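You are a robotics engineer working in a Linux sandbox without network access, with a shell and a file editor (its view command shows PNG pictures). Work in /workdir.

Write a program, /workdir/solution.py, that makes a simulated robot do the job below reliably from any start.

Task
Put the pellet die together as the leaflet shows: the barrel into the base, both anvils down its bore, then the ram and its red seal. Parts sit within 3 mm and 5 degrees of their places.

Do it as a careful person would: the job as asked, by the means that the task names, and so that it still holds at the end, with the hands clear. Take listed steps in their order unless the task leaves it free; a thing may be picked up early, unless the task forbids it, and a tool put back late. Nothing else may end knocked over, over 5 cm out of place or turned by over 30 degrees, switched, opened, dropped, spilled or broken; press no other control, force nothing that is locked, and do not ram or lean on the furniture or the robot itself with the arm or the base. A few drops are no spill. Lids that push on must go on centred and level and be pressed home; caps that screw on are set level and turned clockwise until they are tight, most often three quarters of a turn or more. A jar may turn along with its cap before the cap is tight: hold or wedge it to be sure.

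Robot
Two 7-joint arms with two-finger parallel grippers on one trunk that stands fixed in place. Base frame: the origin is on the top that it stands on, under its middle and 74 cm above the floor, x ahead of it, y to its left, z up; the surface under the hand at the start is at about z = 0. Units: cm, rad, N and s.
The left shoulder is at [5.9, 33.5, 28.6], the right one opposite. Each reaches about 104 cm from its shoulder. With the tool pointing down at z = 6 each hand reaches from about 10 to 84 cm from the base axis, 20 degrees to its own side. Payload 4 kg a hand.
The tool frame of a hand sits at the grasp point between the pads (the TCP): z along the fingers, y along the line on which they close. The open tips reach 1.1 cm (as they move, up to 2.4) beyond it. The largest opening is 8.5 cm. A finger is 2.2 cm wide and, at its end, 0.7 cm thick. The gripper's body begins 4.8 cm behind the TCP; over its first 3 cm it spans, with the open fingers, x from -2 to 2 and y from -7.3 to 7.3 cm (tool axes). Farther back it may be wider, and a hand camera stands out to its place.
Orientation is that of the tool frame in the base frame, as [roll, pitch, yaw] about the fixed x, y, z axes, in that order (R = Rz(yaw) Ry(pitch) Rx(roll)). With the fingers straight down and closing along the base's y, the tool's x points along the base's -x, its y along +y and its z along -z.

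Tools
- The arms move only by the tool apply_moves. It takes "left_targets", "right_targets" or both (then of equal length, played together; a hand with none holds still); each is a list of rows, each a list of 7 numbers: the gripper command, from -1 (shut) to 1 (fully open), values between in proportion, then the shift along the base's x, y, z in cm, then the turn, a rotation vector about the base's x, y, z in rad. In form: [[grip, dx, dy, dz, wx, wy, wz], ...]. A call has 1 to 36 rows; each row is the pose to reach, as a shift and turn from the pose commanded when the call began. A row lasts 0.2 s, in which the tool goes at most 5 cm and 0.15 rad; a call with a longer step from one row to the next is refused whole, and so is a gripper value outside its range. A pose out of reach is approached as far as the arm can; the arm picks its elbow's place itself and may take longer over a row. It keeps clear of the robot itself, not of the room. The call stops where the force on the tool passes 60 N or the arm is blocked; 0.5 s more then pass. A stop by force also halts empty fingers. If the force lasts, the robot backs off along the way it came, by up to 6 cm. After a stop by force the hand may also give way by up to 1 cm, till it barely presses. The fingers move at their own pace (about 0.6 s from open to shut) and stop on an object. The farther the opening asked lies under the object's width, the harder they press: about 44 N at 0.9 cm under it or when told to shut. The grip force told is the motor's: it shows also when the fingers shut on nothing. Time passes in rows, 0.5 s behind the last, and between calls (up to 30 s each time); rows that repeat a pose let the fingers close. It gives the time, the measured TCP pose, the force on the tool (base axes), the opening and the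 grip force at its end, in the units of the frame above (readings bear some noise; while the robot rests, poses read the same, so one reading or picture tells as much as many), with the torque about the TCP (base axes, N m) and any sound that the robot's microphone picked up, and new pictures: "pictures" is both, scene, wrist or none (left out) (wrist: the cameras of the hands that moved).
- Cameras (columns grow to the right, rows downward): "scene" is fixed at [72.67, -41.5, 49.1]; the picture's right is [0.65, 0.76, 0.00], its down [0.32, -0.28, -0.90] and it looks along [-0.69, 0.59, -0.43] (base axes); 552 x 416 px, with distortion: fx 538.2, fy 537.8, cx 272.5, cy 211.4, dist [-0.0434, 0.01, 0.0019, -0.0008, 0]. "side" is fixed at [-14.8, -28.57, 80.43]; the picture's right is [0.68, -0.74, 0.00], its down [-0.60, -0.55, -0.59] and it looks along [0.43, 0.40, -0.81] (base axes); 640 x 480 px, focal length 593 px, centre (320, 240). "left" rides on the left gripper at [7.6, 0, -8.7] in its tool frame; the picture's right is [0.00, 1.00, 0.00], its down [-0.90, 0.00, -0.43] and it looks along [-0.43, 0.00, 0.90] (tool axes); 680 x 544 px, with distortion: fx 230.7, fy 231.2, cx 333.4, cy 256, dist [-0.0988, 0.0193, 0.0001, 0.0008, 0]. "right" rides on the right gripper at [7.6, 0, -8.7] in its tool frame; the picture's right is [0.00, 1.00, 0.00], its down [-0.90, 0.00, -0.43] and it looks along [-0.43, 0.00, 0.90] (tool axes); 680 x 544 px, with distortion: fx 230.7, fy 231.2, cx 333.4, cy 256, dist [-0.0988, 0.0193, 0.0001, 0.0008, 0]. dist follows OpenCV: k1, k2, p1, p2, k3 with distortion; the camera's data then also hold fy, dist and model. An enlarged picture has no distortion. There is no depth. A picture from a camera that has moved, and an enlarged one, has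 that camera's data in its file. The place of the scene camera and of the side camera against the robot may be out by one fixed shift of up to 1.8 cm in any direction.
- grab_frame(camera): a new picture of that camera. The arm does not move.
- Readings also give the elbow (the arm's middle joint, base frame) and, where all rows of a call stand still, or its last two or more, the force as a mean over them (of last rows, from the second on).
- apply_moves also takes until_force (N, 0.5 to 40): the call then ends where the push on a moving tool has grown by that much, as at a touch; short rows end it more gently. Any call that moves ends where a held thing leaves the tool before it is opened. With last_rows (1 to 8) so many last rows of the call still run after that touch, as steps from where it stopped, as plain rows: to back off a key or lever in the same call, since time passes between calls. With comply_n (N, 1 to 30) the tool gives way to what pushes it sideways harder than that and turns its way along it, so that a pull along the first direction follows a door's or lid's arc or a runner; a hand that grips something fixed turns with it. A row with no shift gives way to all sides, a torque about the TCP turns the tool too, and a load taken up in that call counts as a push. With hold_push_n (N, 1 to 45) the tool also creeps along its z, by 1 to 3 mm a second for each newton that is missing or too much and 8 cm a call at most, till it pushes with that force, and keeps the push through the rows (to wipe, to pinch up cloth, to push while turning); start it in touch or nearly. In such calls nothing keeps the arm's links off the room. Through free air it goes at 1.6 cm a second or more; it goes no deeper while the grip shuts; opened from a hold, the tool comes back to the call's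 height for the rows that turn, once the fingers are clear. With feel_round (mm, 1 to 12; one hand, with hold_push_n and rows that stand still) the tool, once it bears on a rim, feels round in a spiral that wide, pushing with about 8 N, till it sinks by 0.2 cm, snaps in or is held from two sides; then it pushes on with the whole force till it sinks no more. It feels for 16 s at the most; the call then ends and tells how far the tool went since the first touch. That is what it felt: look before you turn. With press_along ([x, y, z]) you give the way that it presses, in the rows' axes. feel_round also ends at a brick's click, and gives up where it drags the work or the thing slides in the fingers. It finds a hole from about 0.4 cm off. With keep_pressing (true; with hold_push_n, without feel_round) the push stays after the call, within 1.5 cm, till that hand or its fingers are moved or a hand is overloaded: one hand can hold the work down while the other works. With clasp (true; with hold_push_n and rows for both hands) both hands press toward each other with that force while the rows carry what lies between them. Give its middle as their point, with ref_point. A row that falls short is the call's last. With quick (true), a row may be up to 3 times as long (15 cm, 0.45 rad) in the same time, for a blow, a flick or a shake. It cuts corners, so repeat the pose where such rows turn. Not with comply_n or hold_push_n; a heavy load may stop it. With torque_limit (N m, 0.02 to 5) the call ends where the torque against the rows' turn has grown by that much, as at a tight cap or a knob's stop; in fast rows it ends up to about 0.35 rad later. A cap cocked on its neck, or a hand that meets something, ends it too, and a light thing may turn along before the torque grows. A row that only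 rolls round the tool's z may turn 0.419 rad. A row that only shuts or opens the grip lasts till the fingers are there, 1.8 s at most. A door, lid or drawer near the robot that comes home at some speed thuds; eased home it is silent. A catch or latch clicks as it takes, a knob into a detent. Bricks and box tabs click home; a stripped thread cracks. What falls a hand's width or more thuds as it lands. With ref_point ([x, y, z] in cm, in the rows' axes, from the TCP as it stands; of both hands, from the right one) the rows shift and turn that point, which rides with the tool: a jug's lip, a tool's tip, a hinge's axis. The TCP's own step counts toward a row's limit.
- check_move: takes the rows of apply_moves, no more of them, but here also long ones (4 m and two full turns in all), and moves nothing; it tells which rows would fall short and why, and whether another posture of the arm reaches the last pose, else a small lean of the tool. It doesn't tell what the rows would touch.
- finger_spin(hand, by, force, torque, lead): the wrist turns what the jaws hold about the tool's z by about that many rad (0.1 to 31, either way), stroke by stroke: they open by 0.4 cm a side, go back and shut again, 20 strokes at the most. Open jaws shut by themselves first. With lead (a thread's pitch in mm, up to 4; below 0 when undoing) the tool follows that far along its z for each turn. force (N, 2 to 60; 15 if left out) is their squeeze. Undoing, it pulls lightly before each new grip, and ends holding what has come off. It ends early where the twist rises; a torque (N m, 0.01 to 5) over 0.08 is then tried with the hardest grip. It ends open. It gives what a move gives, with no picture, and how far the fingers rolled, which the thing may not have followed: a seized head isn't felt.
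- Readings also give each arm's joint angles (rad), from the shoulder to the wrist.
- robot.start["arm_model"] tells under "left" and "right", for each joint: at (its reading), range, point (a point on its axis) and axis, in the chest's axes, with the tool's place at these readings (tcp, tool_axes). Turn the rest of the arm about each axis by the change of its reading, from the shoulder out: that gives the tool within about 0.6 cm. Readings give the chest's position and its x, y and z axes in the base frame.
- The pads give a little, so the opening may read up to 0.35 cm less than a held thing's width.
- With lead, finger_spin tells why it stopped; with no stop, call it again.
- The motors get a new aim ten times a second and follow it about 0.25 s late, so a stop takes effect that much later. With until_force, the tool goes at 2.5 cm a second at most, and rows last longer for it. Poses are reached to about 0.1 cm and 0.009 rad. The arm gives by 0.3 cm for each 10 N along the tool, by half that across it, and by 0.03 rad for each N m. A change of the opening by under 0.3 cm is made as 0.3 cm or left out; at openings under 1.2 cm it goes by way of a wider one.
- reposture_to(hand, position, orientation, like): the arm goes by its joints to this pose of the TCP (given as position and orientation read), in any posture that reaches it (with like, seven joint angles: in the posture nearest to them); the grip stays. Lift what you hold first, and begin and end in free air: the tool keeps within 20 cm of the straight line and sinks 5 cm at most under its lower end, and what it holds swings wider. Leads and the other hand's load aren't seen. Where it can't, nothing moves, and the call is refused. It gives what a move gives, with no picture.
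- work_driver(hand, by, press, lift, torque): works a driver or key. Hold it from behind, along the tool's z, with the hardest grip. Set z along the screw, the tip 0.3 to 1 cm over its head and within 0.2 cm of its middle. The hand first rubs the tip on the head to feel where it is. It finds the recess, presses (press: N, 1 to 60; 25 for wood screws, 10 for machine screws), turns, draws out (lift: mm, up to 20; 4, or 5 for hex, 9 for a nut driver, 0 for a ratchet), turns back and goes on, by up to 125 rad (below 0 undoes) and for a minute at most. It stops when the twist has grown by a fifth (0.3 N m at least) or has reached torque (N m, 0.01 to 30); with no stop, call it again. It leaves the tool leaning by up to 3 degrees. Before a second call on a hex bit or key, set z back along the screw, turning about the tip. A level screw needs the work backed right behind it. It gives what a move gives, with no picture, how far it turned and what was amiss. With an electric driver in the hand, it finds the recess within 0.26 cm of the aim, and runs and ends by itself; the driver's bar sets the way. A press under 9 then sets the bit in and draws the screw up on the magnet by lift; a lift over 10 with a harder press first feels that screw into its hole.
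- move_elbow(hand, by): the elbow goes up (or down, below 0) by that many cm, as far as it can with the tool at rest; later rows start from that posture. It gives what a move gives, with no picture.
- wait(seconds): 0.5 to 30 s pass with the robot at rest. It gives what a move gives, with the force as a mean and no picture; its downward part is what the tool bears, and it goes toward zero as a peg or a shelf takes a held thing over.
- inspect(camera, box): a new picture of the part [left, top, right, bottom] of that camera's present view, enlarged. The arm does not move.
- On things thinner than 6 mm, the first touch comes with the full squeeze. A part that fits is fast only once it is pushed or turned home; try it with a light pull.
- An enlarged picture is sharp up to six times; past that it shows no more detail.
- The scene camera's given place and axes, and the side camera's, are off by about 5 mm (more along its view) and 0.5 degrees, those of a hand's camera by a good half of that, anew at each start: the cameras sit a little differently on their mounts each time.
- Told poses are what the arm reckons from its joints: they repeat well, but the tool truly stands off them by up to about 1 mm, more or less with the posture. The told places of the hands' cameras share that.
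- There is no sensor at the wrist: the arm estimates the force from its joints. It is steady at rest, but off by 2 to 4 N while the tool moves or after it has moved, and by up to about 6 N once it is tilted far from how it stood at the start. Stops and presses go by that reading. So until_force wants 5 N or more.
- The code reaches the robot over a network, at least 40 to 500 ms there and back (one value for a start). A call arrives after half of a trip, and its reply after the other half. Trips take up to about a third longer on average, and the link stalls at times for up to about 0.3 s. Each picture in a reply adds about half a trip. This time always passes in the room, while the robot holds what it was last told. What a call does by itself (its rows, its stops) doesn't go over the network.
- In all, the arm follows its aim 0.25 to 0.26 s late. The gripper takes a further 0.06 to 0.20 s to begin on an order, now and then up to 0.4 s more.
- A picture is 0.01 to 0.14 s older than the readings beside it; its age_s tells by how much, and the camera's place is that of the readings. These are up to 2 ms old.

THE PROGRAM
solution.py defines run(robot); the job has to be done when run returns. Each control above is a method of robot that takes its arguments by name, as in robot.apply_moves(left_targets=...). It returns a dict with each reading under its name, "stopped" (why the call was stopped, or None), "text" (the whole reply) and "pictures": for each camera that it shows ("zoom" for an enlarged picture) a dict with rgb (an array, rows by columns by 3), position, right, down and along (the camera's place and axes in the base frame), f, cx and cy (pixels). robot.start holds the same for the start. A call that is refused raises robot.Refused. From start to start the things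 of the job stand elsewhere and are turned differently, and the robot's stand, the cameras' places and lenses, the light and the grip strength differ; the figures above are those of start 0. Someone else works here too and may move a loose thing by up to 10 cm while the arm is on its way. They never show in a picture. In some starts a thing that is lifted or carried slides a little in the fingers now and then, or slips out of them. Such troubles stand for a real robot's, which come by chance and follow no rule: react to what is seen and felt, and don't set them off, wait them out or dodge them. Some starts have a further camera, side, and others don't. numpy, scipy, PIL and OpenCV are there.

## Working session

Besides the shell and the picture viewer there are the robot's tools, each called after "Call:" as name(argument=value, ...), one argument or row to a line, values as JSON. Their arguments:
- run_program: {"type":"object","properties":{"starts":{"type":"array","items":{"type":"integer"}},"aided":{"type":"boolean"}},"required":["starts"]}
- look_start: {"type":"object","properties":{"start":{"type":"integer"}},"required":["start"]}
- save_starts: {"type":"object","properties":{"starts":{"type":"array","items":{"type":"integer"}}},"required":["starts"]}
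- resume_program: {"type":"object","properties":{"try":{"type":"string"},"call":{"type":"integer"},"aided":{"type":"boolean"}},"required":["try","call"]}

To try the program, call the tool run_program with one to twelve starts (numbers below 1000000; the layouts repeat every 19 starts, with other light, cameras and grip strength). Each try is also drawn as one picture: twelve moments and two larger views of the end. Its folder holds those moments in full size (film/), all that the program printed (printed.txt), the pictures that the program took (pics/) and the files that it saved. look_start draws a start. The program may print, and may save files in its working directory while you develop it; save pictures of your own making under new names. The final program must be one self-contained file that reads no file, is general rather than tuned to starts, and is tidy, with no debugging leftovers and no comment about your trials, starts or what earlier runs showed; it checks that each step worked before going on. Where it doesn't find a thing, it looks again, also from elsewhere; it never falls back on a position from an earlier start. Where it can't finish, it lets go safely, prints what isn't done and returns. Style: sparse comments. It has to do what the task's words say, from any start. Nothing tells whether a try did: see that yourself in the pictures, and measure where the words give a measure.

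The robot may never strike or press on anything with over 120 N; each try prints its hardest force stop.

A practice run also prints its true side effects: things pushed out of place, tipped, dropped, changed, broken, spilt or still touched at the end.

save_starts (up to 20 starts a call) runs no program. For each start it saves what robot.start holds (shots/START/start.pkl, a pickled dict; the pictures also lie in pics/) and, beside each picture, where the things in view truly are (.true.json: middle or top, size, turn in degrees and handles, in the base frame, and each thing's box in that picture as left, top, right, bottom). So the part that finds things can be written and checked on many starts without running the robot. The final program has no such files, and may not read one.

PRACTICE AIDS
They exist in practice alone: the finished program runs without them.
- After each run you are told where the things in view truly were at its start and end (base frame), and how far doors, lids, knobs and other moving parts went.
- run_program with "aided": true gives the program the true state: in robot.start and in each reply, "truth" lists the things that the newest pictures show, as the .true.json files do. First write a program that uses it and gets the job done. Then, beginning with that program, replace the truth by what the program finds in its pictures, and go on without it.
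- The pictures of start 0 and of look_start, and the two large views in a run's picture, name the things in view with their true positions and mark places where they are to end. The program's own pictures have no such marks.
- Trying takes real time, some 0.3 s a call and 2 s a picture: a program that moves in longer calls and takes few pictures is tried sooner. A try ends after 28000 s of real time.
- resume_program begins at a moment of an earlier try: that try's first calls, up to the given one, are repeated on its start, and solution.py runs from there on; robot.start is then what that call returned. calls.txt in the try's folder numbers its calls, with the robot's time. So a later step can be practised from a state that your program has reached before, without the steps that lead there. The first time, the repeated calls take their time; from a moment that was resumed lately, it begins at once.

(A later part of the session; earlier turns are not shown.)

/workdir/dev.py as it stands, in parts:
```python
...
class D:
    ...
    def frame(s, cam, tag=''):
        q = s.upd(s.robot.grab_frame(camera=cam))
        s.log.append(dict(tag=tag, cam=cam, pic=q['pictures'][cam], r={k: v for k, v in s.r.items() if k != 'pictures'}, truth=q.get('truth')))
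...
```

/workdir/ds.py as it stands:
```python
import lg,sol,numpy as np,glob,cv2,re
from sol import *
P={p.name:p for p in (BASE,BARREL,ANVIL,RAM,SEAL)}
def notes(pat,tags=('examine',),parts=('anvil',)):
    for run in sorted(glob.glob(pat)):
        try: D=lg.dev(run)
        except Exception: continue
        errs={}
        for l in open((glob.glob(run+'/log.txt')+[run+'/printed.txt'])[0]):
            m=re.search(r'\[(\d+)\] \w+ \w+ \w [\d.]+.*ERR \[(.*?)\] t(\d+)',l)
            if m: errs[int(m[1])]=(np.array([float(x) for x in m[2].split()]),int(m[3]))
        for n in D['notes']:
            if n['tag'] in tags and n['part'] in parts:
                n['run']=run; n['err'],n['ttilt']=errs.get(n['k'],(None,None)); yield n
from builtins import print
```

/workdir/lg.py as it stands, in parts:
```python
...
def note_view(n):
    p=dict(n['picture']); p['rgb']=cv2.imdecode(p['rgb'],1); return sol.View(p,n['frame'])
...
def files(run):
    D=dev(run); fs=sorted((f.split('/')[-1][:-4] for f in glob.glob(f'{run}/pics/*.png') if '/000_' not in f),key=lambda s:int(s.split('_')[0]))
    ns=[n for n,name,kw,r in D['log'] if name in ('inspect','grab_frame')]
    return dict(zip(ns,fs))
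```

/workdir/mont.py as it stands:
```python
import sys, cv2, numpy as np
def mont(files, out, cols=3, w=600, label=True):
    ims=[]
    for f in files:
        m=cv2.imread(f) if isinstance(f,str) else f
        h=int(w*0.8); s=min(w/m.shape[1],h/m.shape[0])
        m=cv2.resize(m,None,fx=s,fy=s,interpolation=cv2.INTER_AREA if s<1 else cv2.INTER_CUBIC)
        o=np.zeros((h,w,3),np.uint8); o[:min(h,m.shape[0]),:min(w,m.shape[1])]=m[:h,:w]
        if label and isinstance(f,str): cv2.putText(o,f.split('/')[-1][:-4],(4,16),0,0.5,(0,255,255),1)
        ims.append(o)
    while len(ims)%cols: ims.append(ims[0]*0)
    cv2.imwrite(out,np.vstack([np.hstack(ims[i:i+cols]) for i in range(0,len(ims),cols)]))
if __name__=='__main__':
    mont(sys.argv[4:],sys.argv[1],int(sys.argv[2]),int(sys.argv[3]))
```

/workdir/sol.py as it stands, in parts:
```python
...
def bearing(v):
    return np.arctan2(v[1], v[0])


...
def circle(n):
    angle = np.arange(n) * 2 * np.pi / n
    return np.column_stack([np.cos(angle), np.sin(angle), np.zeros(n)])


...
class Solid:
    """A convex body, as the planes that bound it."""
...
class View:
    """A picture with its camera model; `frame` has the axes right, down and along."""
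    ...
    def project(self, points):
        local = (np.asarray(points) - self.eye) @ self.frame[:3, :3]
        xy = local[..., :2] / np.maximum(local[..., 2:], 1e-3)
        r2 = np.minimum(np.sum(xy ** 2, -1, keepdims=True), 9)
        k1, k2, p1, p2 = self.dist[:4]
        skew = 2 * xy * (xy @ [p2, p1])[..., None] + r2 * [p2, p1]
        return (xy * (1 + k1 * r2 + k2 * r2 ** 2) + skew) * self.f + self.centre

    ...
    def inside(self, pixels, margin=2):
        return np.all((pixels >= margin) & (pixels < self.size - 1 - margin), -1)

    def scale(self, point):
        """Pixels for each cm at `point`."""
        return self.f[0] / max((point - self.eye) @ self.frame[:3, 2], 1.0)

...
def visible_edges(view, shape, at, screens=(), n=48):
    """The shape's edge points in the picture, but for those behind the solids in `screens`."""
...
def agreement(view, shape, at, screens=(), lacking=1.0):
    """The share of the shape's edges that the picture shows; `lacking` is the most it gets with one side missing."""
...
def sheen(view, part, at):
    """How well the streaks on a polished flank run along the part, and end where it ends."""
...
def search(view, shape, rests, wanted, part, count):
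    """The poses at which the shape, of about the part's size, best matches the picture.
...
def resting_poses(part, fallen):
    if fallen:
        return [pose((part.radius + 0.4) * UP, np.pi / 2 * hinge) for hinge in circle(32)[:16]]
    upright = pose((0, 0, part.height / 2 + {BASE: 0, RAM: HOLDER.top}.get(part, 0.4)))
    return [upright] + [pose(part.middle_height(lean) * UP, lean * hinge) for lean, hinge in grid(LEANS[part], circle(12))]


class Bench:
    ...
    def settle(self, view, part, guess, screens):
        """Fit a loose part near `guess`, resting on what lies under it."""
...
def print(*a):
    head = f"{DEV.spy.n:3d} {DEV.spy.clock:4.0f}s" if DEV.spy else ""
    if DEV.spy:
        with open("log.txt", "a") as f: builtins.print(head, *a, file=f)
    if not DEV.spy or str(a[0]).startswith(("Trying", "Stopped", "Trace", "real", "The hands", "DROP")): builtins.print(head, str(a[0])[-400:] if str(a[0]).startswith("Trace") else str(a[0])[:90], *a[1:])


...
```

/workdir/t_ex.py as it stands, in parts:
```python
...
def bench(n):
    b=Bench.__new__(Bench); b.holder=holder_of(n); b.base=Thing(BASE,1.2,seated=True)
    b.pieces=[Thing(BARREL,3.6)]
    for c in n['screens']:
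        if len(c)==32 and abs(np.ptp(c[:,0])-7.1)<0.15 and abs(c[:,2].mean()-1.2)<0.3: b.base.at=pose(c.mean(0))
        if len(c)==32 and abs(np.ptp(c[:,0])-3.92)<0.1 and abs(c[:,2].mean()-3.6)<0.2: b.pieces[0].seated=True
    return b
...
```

```bash
cd /workdir && grep -v 'check:\|no route\|holder ' runs/018_start13/log.txt | cut -c1-150 | awk '($1>=455 && $1<=491) || ($1>=314 && $1<=450)' | grep -v comb | head -70; python3 mont.py v/a.jpg 4 420 runs/018_start13/dbg/016.jpg runs/018_start13/dbg/017.jpg runs/018_start13/dbg/021.jpg runs/018_start13/dbg/022.jpg runs/018_start13/dbg/085.jpg runs/018_start13/dbg/088.jpg runs/018_start13/dbg/090.jpg runs/018_start13/dbg/091.jpg
```

```text
314  857s DROP ram near [56. 11. 14.]
314  860s   STOPPED stopped: the held thing left the tool
314  860s Trying the ram again: the left arm stopped short: stopped: the held thing left the tool.
315  862s Trying the ram again: it slipped from the fingers.
315  862s   look 0 at [54.  8.  1.] for ['ram']
320  866s    [57] examine ram l 0.16 [60.74 18.79  3.7 ] tilt 0.0 48px/cm  ERR [1.84 7.19 2.2 ] t90
325  866s   look 1 at [71. 10.  1.] for ['ram']
329  910s    [58] examine ram l 0.13 [60.86 19.59  3.7 ] tilt 0.0 43px/cm  ERR [1.96 7.99 2.2 ] t90
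336  910s   look 2 at [27. -1.  1.] for ['ram']
344  958s   look 3 at [61. 12.  1.] for ['ram']
349  992s    [59] examine ram l 0.10 [61.18 18.07  3.7 ] tilt 0.0 47px/cm  ERR [2.28 6.47 2.2 ] t90
352  992s   look 4 at [21. 40.  1.] for ['ram']
361 1013s   look 5 at [60. 14.  1.] for ['ram']
367 1041s    [60] examine ram l 0.14 [60.61 19.84  3.7 ] tilt 0.0 47px/cm  ERR [1.71 8.24 2.2 ] t90
369 1041s    [61] examine ram l 0.33 [78.13 46.19  2.9 ] tilt 0.0 32px/cm  ERR [19.23 34.59  1.4 ] t90
369 1041s   look 6 at [ 11. -15.   1.] for ['ram']
383 1074s   look 7 at [ 70. -41.   1.] for ['ram']
392 1105s   look 8 at [61. 11.  1.] for ['ram']
400 1144s    [62] examine ram l 0.08 [60.6  19.89  3.7 ] tilt 0.0 46px/cm  ERR [1.7  8.29 2.2 ] t90
407 1144s    [63] examine ram l 0.16 [62.1  10.97  3.7 ] tilt 0.0 49px/cm  ERR [ 3.2  -0.63  2.2 ] t90
409 1144s    [64] examine ram l 0.59 [58.67 11.51  1.48] tilt 89.0 45px/cm  ERR [-0.23 -0.09 -0.02] t90
410 1144s   pick ram with left cost 7.5 tilt 0.85 lean 0.70 open 3.0 twist 0.7 at [58.7 11.5  1.5] t89
414 1172s    [65] examine ram l 0.63 [58.72 11.47  1.45] tilt 89.9 71px/cm  ERR [-0.18 -0.13 -0.05] t90
416 1176s    [66] examine ram l 0.62 [58.77 11.5   1.45] tilt 89.9 71px/cm  ERR [-0.13 -0.1  -0.05] t90
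420 1181s    [67] held ram l 0.57 [58.8  11.49  5.47] tilt 89.9 77px/cm slid [ 0.    0.02 -0.07] 0.3  ERR [-0.1  -0.11  0.07] t90
426 1191s    [68] examine base l 0.65 [48.19 -4.14  1.27] tilt 0.0 55px/cm  ERR [-0.07 -0.21  0.07] t0
427 1191s    [69] held ram l 0.62 [48.11 -4.03 10.14] tilt 0.0 78px/cm slid [ 0. -0.  0.] 0.2  ERR [ 0.01 -0.03  0.14] t179
429 1200s   lower: stopped in row 24 (left hand): the force on the tool changed by as much as was asked; the commanded pose now lies on the row's line
430 1200s    [70] held ram l 0.54 [48.25 -4.12  6.61] tilt 0.0 78px/cm slid [ 0.   -0.01  0.  ] 0.1  ERR [-0.05 -0.12  0.11] t179
430 1200s   short 0.04 of entry 2.00
433 1204s    [71] examine base l 0.57 [48.18 -4.19  1.27] tilt 0.0 56px/cm  ERR [-0.08 -0.26  0.07] t0
434 1204s    [72] on_axis ram l 0.71 [48.18 -4.19  6.57] tilt 0.2 64px/cm  ERR [-0.12 -0.19  0.07] t180
434 1204s The ram is in place.
435 1204s   pick seal with left cost 1.3 tilt 0.00 lean 0.00 open 4.2 twist 1.1 at [59.9 13.7  1.3] t0
440 1212s    [73] examine seal l 0.77 [60.04 13.55  1.33] tilt 0.0 76px/cm  ERR [-0.06 -0.15  0.03] t0
442 1216s    [74] examine seal l 0.62 [60.   13.56  1.36] tilt 0.0 94px/cm  ERR [-0.1  -0.14  0.06] t0
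444 1220s   STOPPED stopped in row 2 (left hand): the held thing left the tool; the commanded pose is now the measured one
446 1221s    [75] held seal l 0.72 [60.09 13.58  3.41] tilt 0.0 100px/cm slid [0.01 0.   0.02] 0.1  ERR [-0.11 -0.12  0.11] t0
449 1224s DROP seal near [53.  3. 14.]
449 1228s   STOPPED stopped: the held thing left the tool
449 1228s Trying the seal again: the left arm stopped short: stopped: the held thing left the tool.
450 1228s    [76] held seal l 0.04 [50.48 -0.65 11.45] tilt 0.2 100px/cm slid [-0. -0. -0.] 0.0  ERR [ -9.62 -14.35   0.05] t0
456 1237s    [77] examine seal l 0.73 [54.82  0.31  0.5 ] tilt 0.0 44px/cm  ERR [ -5.28 -13.39 -10.9 ] t0
457 1237s   pick seal with left cost 1.2 tilt 0.00 lean 0.00 open 4.2 twist 1.9 at [54.8  0.3  0.5] t0
461 1249s    [78] examine seal l 0.58 [54.88  0.32  0.51] tilt 0.0 76px/cm  ERR [ -5.22 -13.38 -10.89] t0
463 1253s    [79] examine seal l 0.43 [54.86  0.34  0.52] tilt 0.0 94px/cm  ERR [ -5.24 -13.36 -10.88] t0
467 1258s    [80] held seal l 0.46 [54.97  0.31  2.68] tilt 0.7 100px/cm slid [-0.02  0.    0.06] 0.8  ERR [-0.03 -0.19  0.18] t180
471 1264s    [81] examine base l 0.63 [48.22 -4.19  1.21] tilt 0.0 51px/cm  ERR [-0.04 -0.26  0.01] t0
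472 1264s    [82] held seal l 0.46 [48.1  -4.14 11.42] tilt 0.0 100px/cm slid [-0.01 -0.   -0.01] 0.4  ERR [-0.1  -0.14  0.12] t179
474 1268s   lower: None [-1.6 -1.1  1.8]
475 1268s    [83] held seal l 0.48 [48.26 -4.21  9.86] tilt 0.0 100px/cm slid [-0.01 -0.    0.05] 0.0  ERR [-0.04 -0.11  0.06] t179
475 1268s   short 0.15 of entry 0.19
478 1273s    [84] examine base l 0.67 [48.19 -4.23  1.2 ] tilt 0.0 51px/cm  ERR [-0.07 -0.3  -0.  ] t0
479 1273s    [85] on_axis seal l 0.62 [48.25 -4.23  9.82] tilt 0.2 73px/cm  ERR [-0.05 -0.23  0.02] t179
484 1280s    [86] examine base l 0.63 [48.23 -4.19  1.2 ] tilt 0.0 51px/cm  ERR [-0.03 -0.27 -0.  ] t0
487 1291s   press short 0.77 [-0.8  0.3 17.3] None
488 1293s   press short 0.10 [-2.1  2.1 16.4] None
491 1297s    [87] examine base l 0.63 [48.2  -4.24  1.18] tilt 0.0 51px/cm  ERR [-0.06 -0.21 -0.02] t0
```

View /workdir/v/a.jpg

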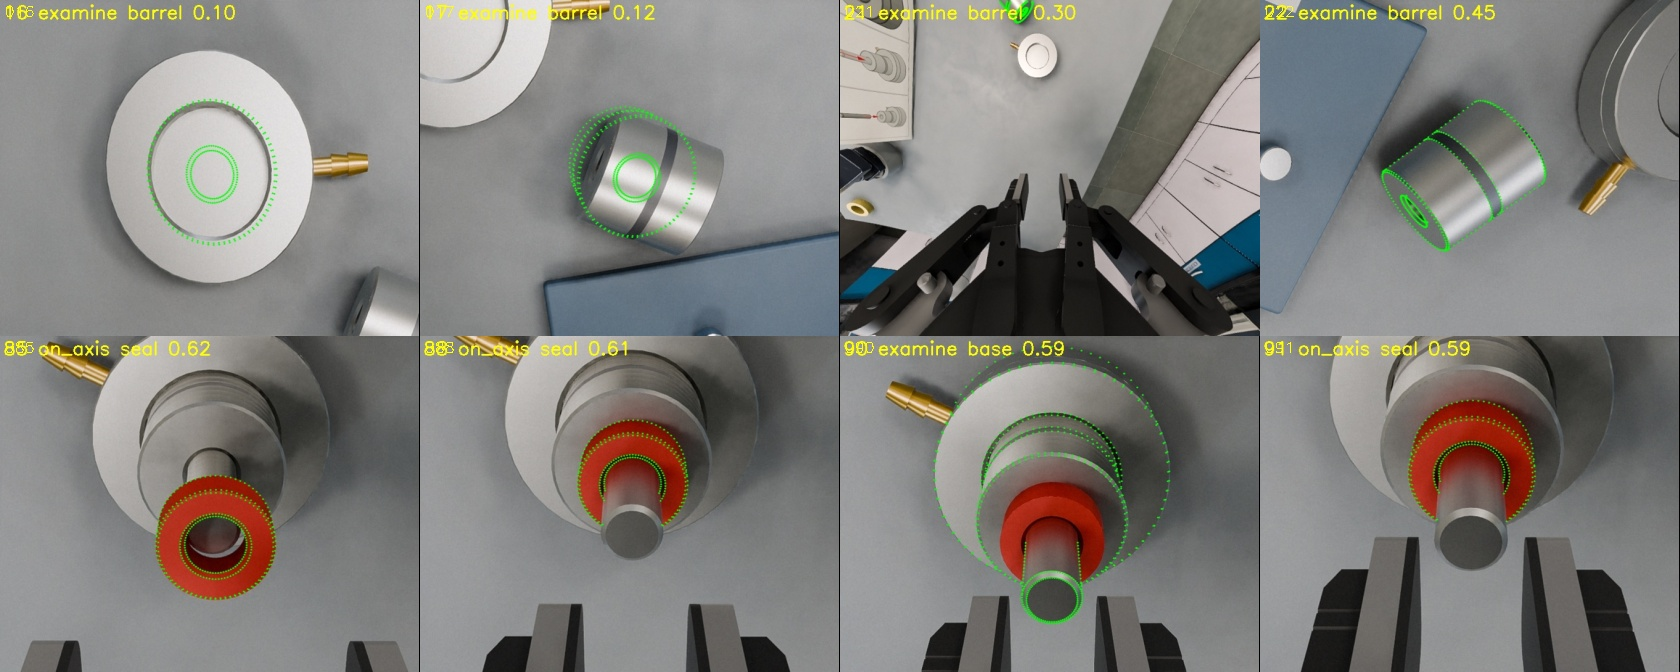

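```bash
cd /workdir && cat > t_comb.py <<'E'
from t_ex import *
run=sys.argv[1]; part=P[sys.argv[2]]; c0,c1,k=map(int,sys.argv[3:6])
n=[n for n in lg.dev(run)['notes'] if n['k']==k][0]
b=bench(n); sc=[Solid(c) for c in n['screens']]; true=np.array(eval(sys.argv[6]))
off=np.linalg.inv(View(lg.note_view(n).picture).frame)@n['frame']
fs=lg.files(run); ims=[]
for c in range(c0,c1+1):
    if c not in fs: continue
    p=lg.pic(run,fs[c]); v=View(p,View(p).frame@off)
    if not v.inside(v.project(true)): print(c,'out'); continue
    t=time.time()
    gs=search(v,part,resting_poses(part,True),lambda p:np.ones(len(p),bool),part,6)
    print(c,fs[c],'scale %.0f'%v.scale(true),'%.1fs'%(time.time()-t))
    m=v.rgb[:,:,::-1].copy()
    for g in gs:
        at,s=b.settle(v,part,g,sc)
        print('    ',g[:3,3]-true,'%.0f'%np.degrees(bearing(g[:3,2])),'->',at[:3,3]-true,'%.0f'%np.degrees(bearing(at[:3,2])),'%.2f'%s, 'edges %.2f sheen %.2f'%(agreement(v,part,at,sc),sheen(v,part,at)))
        for u in visible_edges(v,part,g)[1]: cv2.circle(m,u.astype(int).tolist(),1,(0,255,0),-1)
    ims.append(cv2.resize(m,(510,408)))
ims=ims[:6]
while len(ims)%3: ims.append(ims[0]*0)
cv2.imwrite('v/a.jpg',np.vstack([np.hstack(ims[i:i+3]) for i in range(0,len(ims),3)]))
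E
python3 t_comb.py runs/018_start13 ram 316 325 57 58.9,11.6,1.5; cp v/a.jpg v/b.jpg; python3 t_comb.py runs/018_start13 barrel 73 83 17 49.4,5,2
```

```text
319 368_left scale 9 2.7s
     [-85.8  -88.4   -0.45] -45 -> [-86.8  -89.25  -0.85] 147 0.12 edges 0.00 sheen 0.25
     [-86.38 -89.65  -0.45] -34 -> [-87.59 -90.71  -0.85] 168 0.18 edges 0.00 sheen 0.50
     [-92.09 -94.12  -0.45] -45 -> [-92.97 -95.23  -0.85] 102 0.19 edges 0.00 sheen 0.55
     [-13.62  45.96  -0.45] 11 -> [-13.87  46.9   -0.83] 11 0.09 edges 0.38 sheen -0.14
     [-85.79 -88.7   -0.45] -34 -> [-86.59 -89.75  -0.85] 150 0.10 edges 0.00 sheen 0.21
     [-86.38 -89.65  -0.45] -45 -> [-87.39 -90.91  -0.85] -45 0.19 edges 0.00 sheen 0.38
320 out
321 370_zoom scale 20 0.8s
     [-11.81 -16.19  -0.45] -11 -> [-11.47 -15.43   1.56] -11 0.11 edges 0.34 sheen -0.11
     [ 1.48  0.42 -0.45] -79 -> [ 1.53  0.09 -0.05] 6 -0.04 edges 0.12 sheen -0.22
     [ 2.13  0.96 -0.45] -45 -> [ 1.91  0.71 -0.05] 42 0.05 edges 0.04 sheen 0.06
     [ 2.33  1.14 -0.45] -34 -> [ 2.57  1.25 -0.05] 72 -0.00 edges 0.07 sheen -0.08
     [-11.75 -15.99  -0.45] -23 -> [-10.19 -13.94   4.75] 18 0.07 edges 0.19 sheen -0.07
     [-10.68 -17.08  -0.45] -45 -> [-10.08 -15.63   1.55] 30 0.09 edges 0.19 sheen -0.04
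322 371_zoom scale 23 0.7s
     [-10.39 -16.35  -0.45] -0 -> [-10.12 -15.6    1.55] -0 0.11 edges 0.32 sheen -0.09
     [-11.85 -16.27  -0.45] -11 -> [-11.53 -15.64   1.55] 168 0.08 edges 0.33 sheen -0.15
     [-0.28  3.19 -0.45] -90 -> [-0.41  2.72 -0.05] -91 0.07 edges 0.21 sheen -0.09
     [-0.45  0.59 -0.45] -56 -> [-0.4   0.54 -0.05] 27 0.18 edges 0.13 sheen 0.24
     [-0.25  0.76 -0.45] -56 -> [-0.4   0.54 -0.05] 27 0.18 edges 0.14 sheen 0.24
     [-0.34 -0.45 -0.45] -11 -> [-0.3  -0.43 -0.05] 3 0.09 edges 0.27 sheen -0.10
323 372_zoom scale 18 0.8s
     [ 1.95  0.71 -0.45] -56 -> [ 1.63  0.73 -0.03] 123 -0.11 edges 0.23 sheen -0.44
     [-11.77 -16.26  -0.45] -11 -> [-11.48 -15.43   1.55] -11 0.07 edges 0.38 sheen -0.19
     [ 2.26  1.01 -0.45] -45 -> [ 2.13  1.25 -0.05] 72 0.01 edges 0.09 sheen -0.07
     [ 1.91  0.71 -0.45] -45 -> [ 1.6   0.7  -0.03] 134 -0.03 edges 0.23 sheen -0.29
     [-11.77 -16.06  -0.45] -23 -> [-11.19 -15.19   1.55] 9 0.04 edges 0.24 sheen -0.18
     [ 2.26  1.07 -0.45] -34 -> [ 2.17  1.31 -0.05] 69 0.02 edges 0.10 sheen -0.07
324 out
325 out
76 096_left scale 8 3.3s
     [ 53.57 108.16   0.4 ] -23 -> [ 54.49 109.69   0.  ] -23 -0.34 edges 0.00 sheen -0.68
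     [-11.94  21.84   0.4 ] -68 -> [-12.28  22.22   0.  ] -68 -0.06 edges 0.00 sheen -0.24
     [ 66.48 159.63   0.4 ] -23 -> [ 67.38 162.04   0.  ] -23 -0.16 edges 0.00 sheen -0.32
     [25.   -2.91  0.4 ] -90 -> [25.35 -3.06 -0.  ] -90 -0.25 edges 0.00 sheen -0.50
     [ 53.74 107.81   0.4 ] -34 -> [ 54.67 109.34   0.  ] -34 -0.30 edges 0.00 sheen -0.61
     [44.1 71.9  0.4] -34 -> [44.9  72.95  0.  ] -34 -0.29 edges 0.00 sheen -0.58
77 out
78 099_zoom scale 45 0.1s
     [-0.12 -0.12  0.4 ] -79 -> [0.04 0.08 0.05] 100 0.38 edges 0.47 sheen 0.28
     [-0.05 -0.26  0.4 ] 11 -> [ 0.1  -0.15  0.03] 11 0.03 edges 0.22 sheen -0.15
     [1.21 0.61 0.4 ] 11 -> [1.29 0.71 0.02] 10 -0.02 edges 0.23 sheen -0.28
     [ 1.35 -4.12  0.4 ] 68 -> [ 1.35 -3.97  0.06] 66 0.02 edges 0.17 sheen -0.13
     [ 1.84 -4.37  0.4 ] 56 -> [ 1.73 -4.16  0.07] 57 0.08 edges 0.19 sheen -0.03
     [-1.44 -3.54  0.4 ] -90 -> [-1.42 -3.41  0.04] 91 -0.00 edges 0.16 sheen -0.16
79 100_zoom scale 17 0.8s
     [-0.43  0.41  0.4 ] 23 -> [0.04 0.62 0.  ] 20 -0.12 edges 0.24 sheen -0.48
     [-0.34  0.26  0.4 ] 23 -> [-0.31  0.18  0.05] 22 -0.12 edges 0.22 sheen -0.46
     [-3.96 -1.24  0.4 ] 11 -> [-3.79 -0.97  0.01] 11 0.03 edges 0.19 sheen -0.12
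     [ 0.72 -3.89  0.4 ] 79 -> [ 1.06 -3.76  0.02] 79 -0.20 edges 0.19 sheen -0.60
     [ 1.32 -3.94  0.4 ] 68 -> [ 1.06 -3.87  0.07] 67 0.01 edges 0.28 sheen -0.27
     [-3.97 -4.46  0.4 ] -56 -> [-4.15 -4.35  0.01] 124 0.14 edges 0.19 sheen 0.09
80 101_zoom scale 22 0.4s
     [21.87 -1.64  0.4 ] -79 -> [22.36 -1.99  0.  ] 102 -0.02 edges 0.01 sheen -0.05
     [23.12 -2.88  0.4 ] -90 -> [23.13 -3.01  0.04] 91 -0.04 edges 0.35 sheen -0.40
     [22.28 -5.43  0.4 ] -79 -> [22.58 -5.59  0.  ] -79 -0.08 edges 0.01 sheen -0.17
     [24.77 -2.96  0.4 ] -90 -> [25.11 -2.91  0.  ] -90 -0.10 edges 0.00 sheen -0.21
     [ 9.81 15.53  0.4 ] -34 -> [ 9.56 15.18  0.82] 148 0.03 edges 0.22 sheen -0.16
     [-0.03  0.18  0.4 ] 11 -> [-0.02  0.46  0.04] 10 -0.06 edges 0.32 sheen -0.45
81 103_zoom scale 16 0.8s
     [-0.31  0.41  0.4 ] -0 -> [-0.    0.53  0.01] -177 -0.11 edges 0.24 sheen -0.47
     [-0.37  0.16  0.4 ] 11 -> [-0.02  0.45  0.02] 10 -0.05 edges 0.39 sheen -0.50
     [-5.01 -5.41  0.4 ] -45 -> [-5.11 -5.26  0.02] -47 0.08 edges 0.11 sheen 0.06
     [-4.   -1.35  0.4 ] 11 -> [-3.8  -1.03  0.  ] 11 0.02 edges 0.16 sheen -0.12
     [1.13 0.76 0.4 ] 11 -> [1.29 0.7  0.11] 11 0.00 edges 0.38 sheen -0.38
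     [-5.33 -5.43  0.4 ] -45 -> [-5.42 -5.59  0.01] -45 0.10 edges 0.14 sheen 0.05
82 104_zoom scale 23 0.4s
     [13.89 14.76  0.4 ] -34 -> [13.48 14.48  0.8 ] -34 -0.10 edges 0.00 sheen -0.19
     [15.  15.4  0.4] -45 -> [14.78 15.3   0.8 ] -45 -0.07 edges 0.00 sheen -0.13
     [14.92 16.41  0.4 ] -23 -> [14.7 15.9  0.8] -23 -0.04 edges 0.00 sheen -0.07
     [17.35 17.62  0.4 ] -45 -> [17.28 18.    0.01] 136 -0.03 edges 0.00 sheen -0.06
     [ 9.8  15.32  0.4 ] -34 -> [ 9.41 14.97  0.81] 148 0.12 edges 0.25 sheen -0.02
     [10.92 14.97  0.4 ] -34 -> [10.67 14.71  0.81] -34 0.03 edges 0.09 sheen -0.04
83 out
```

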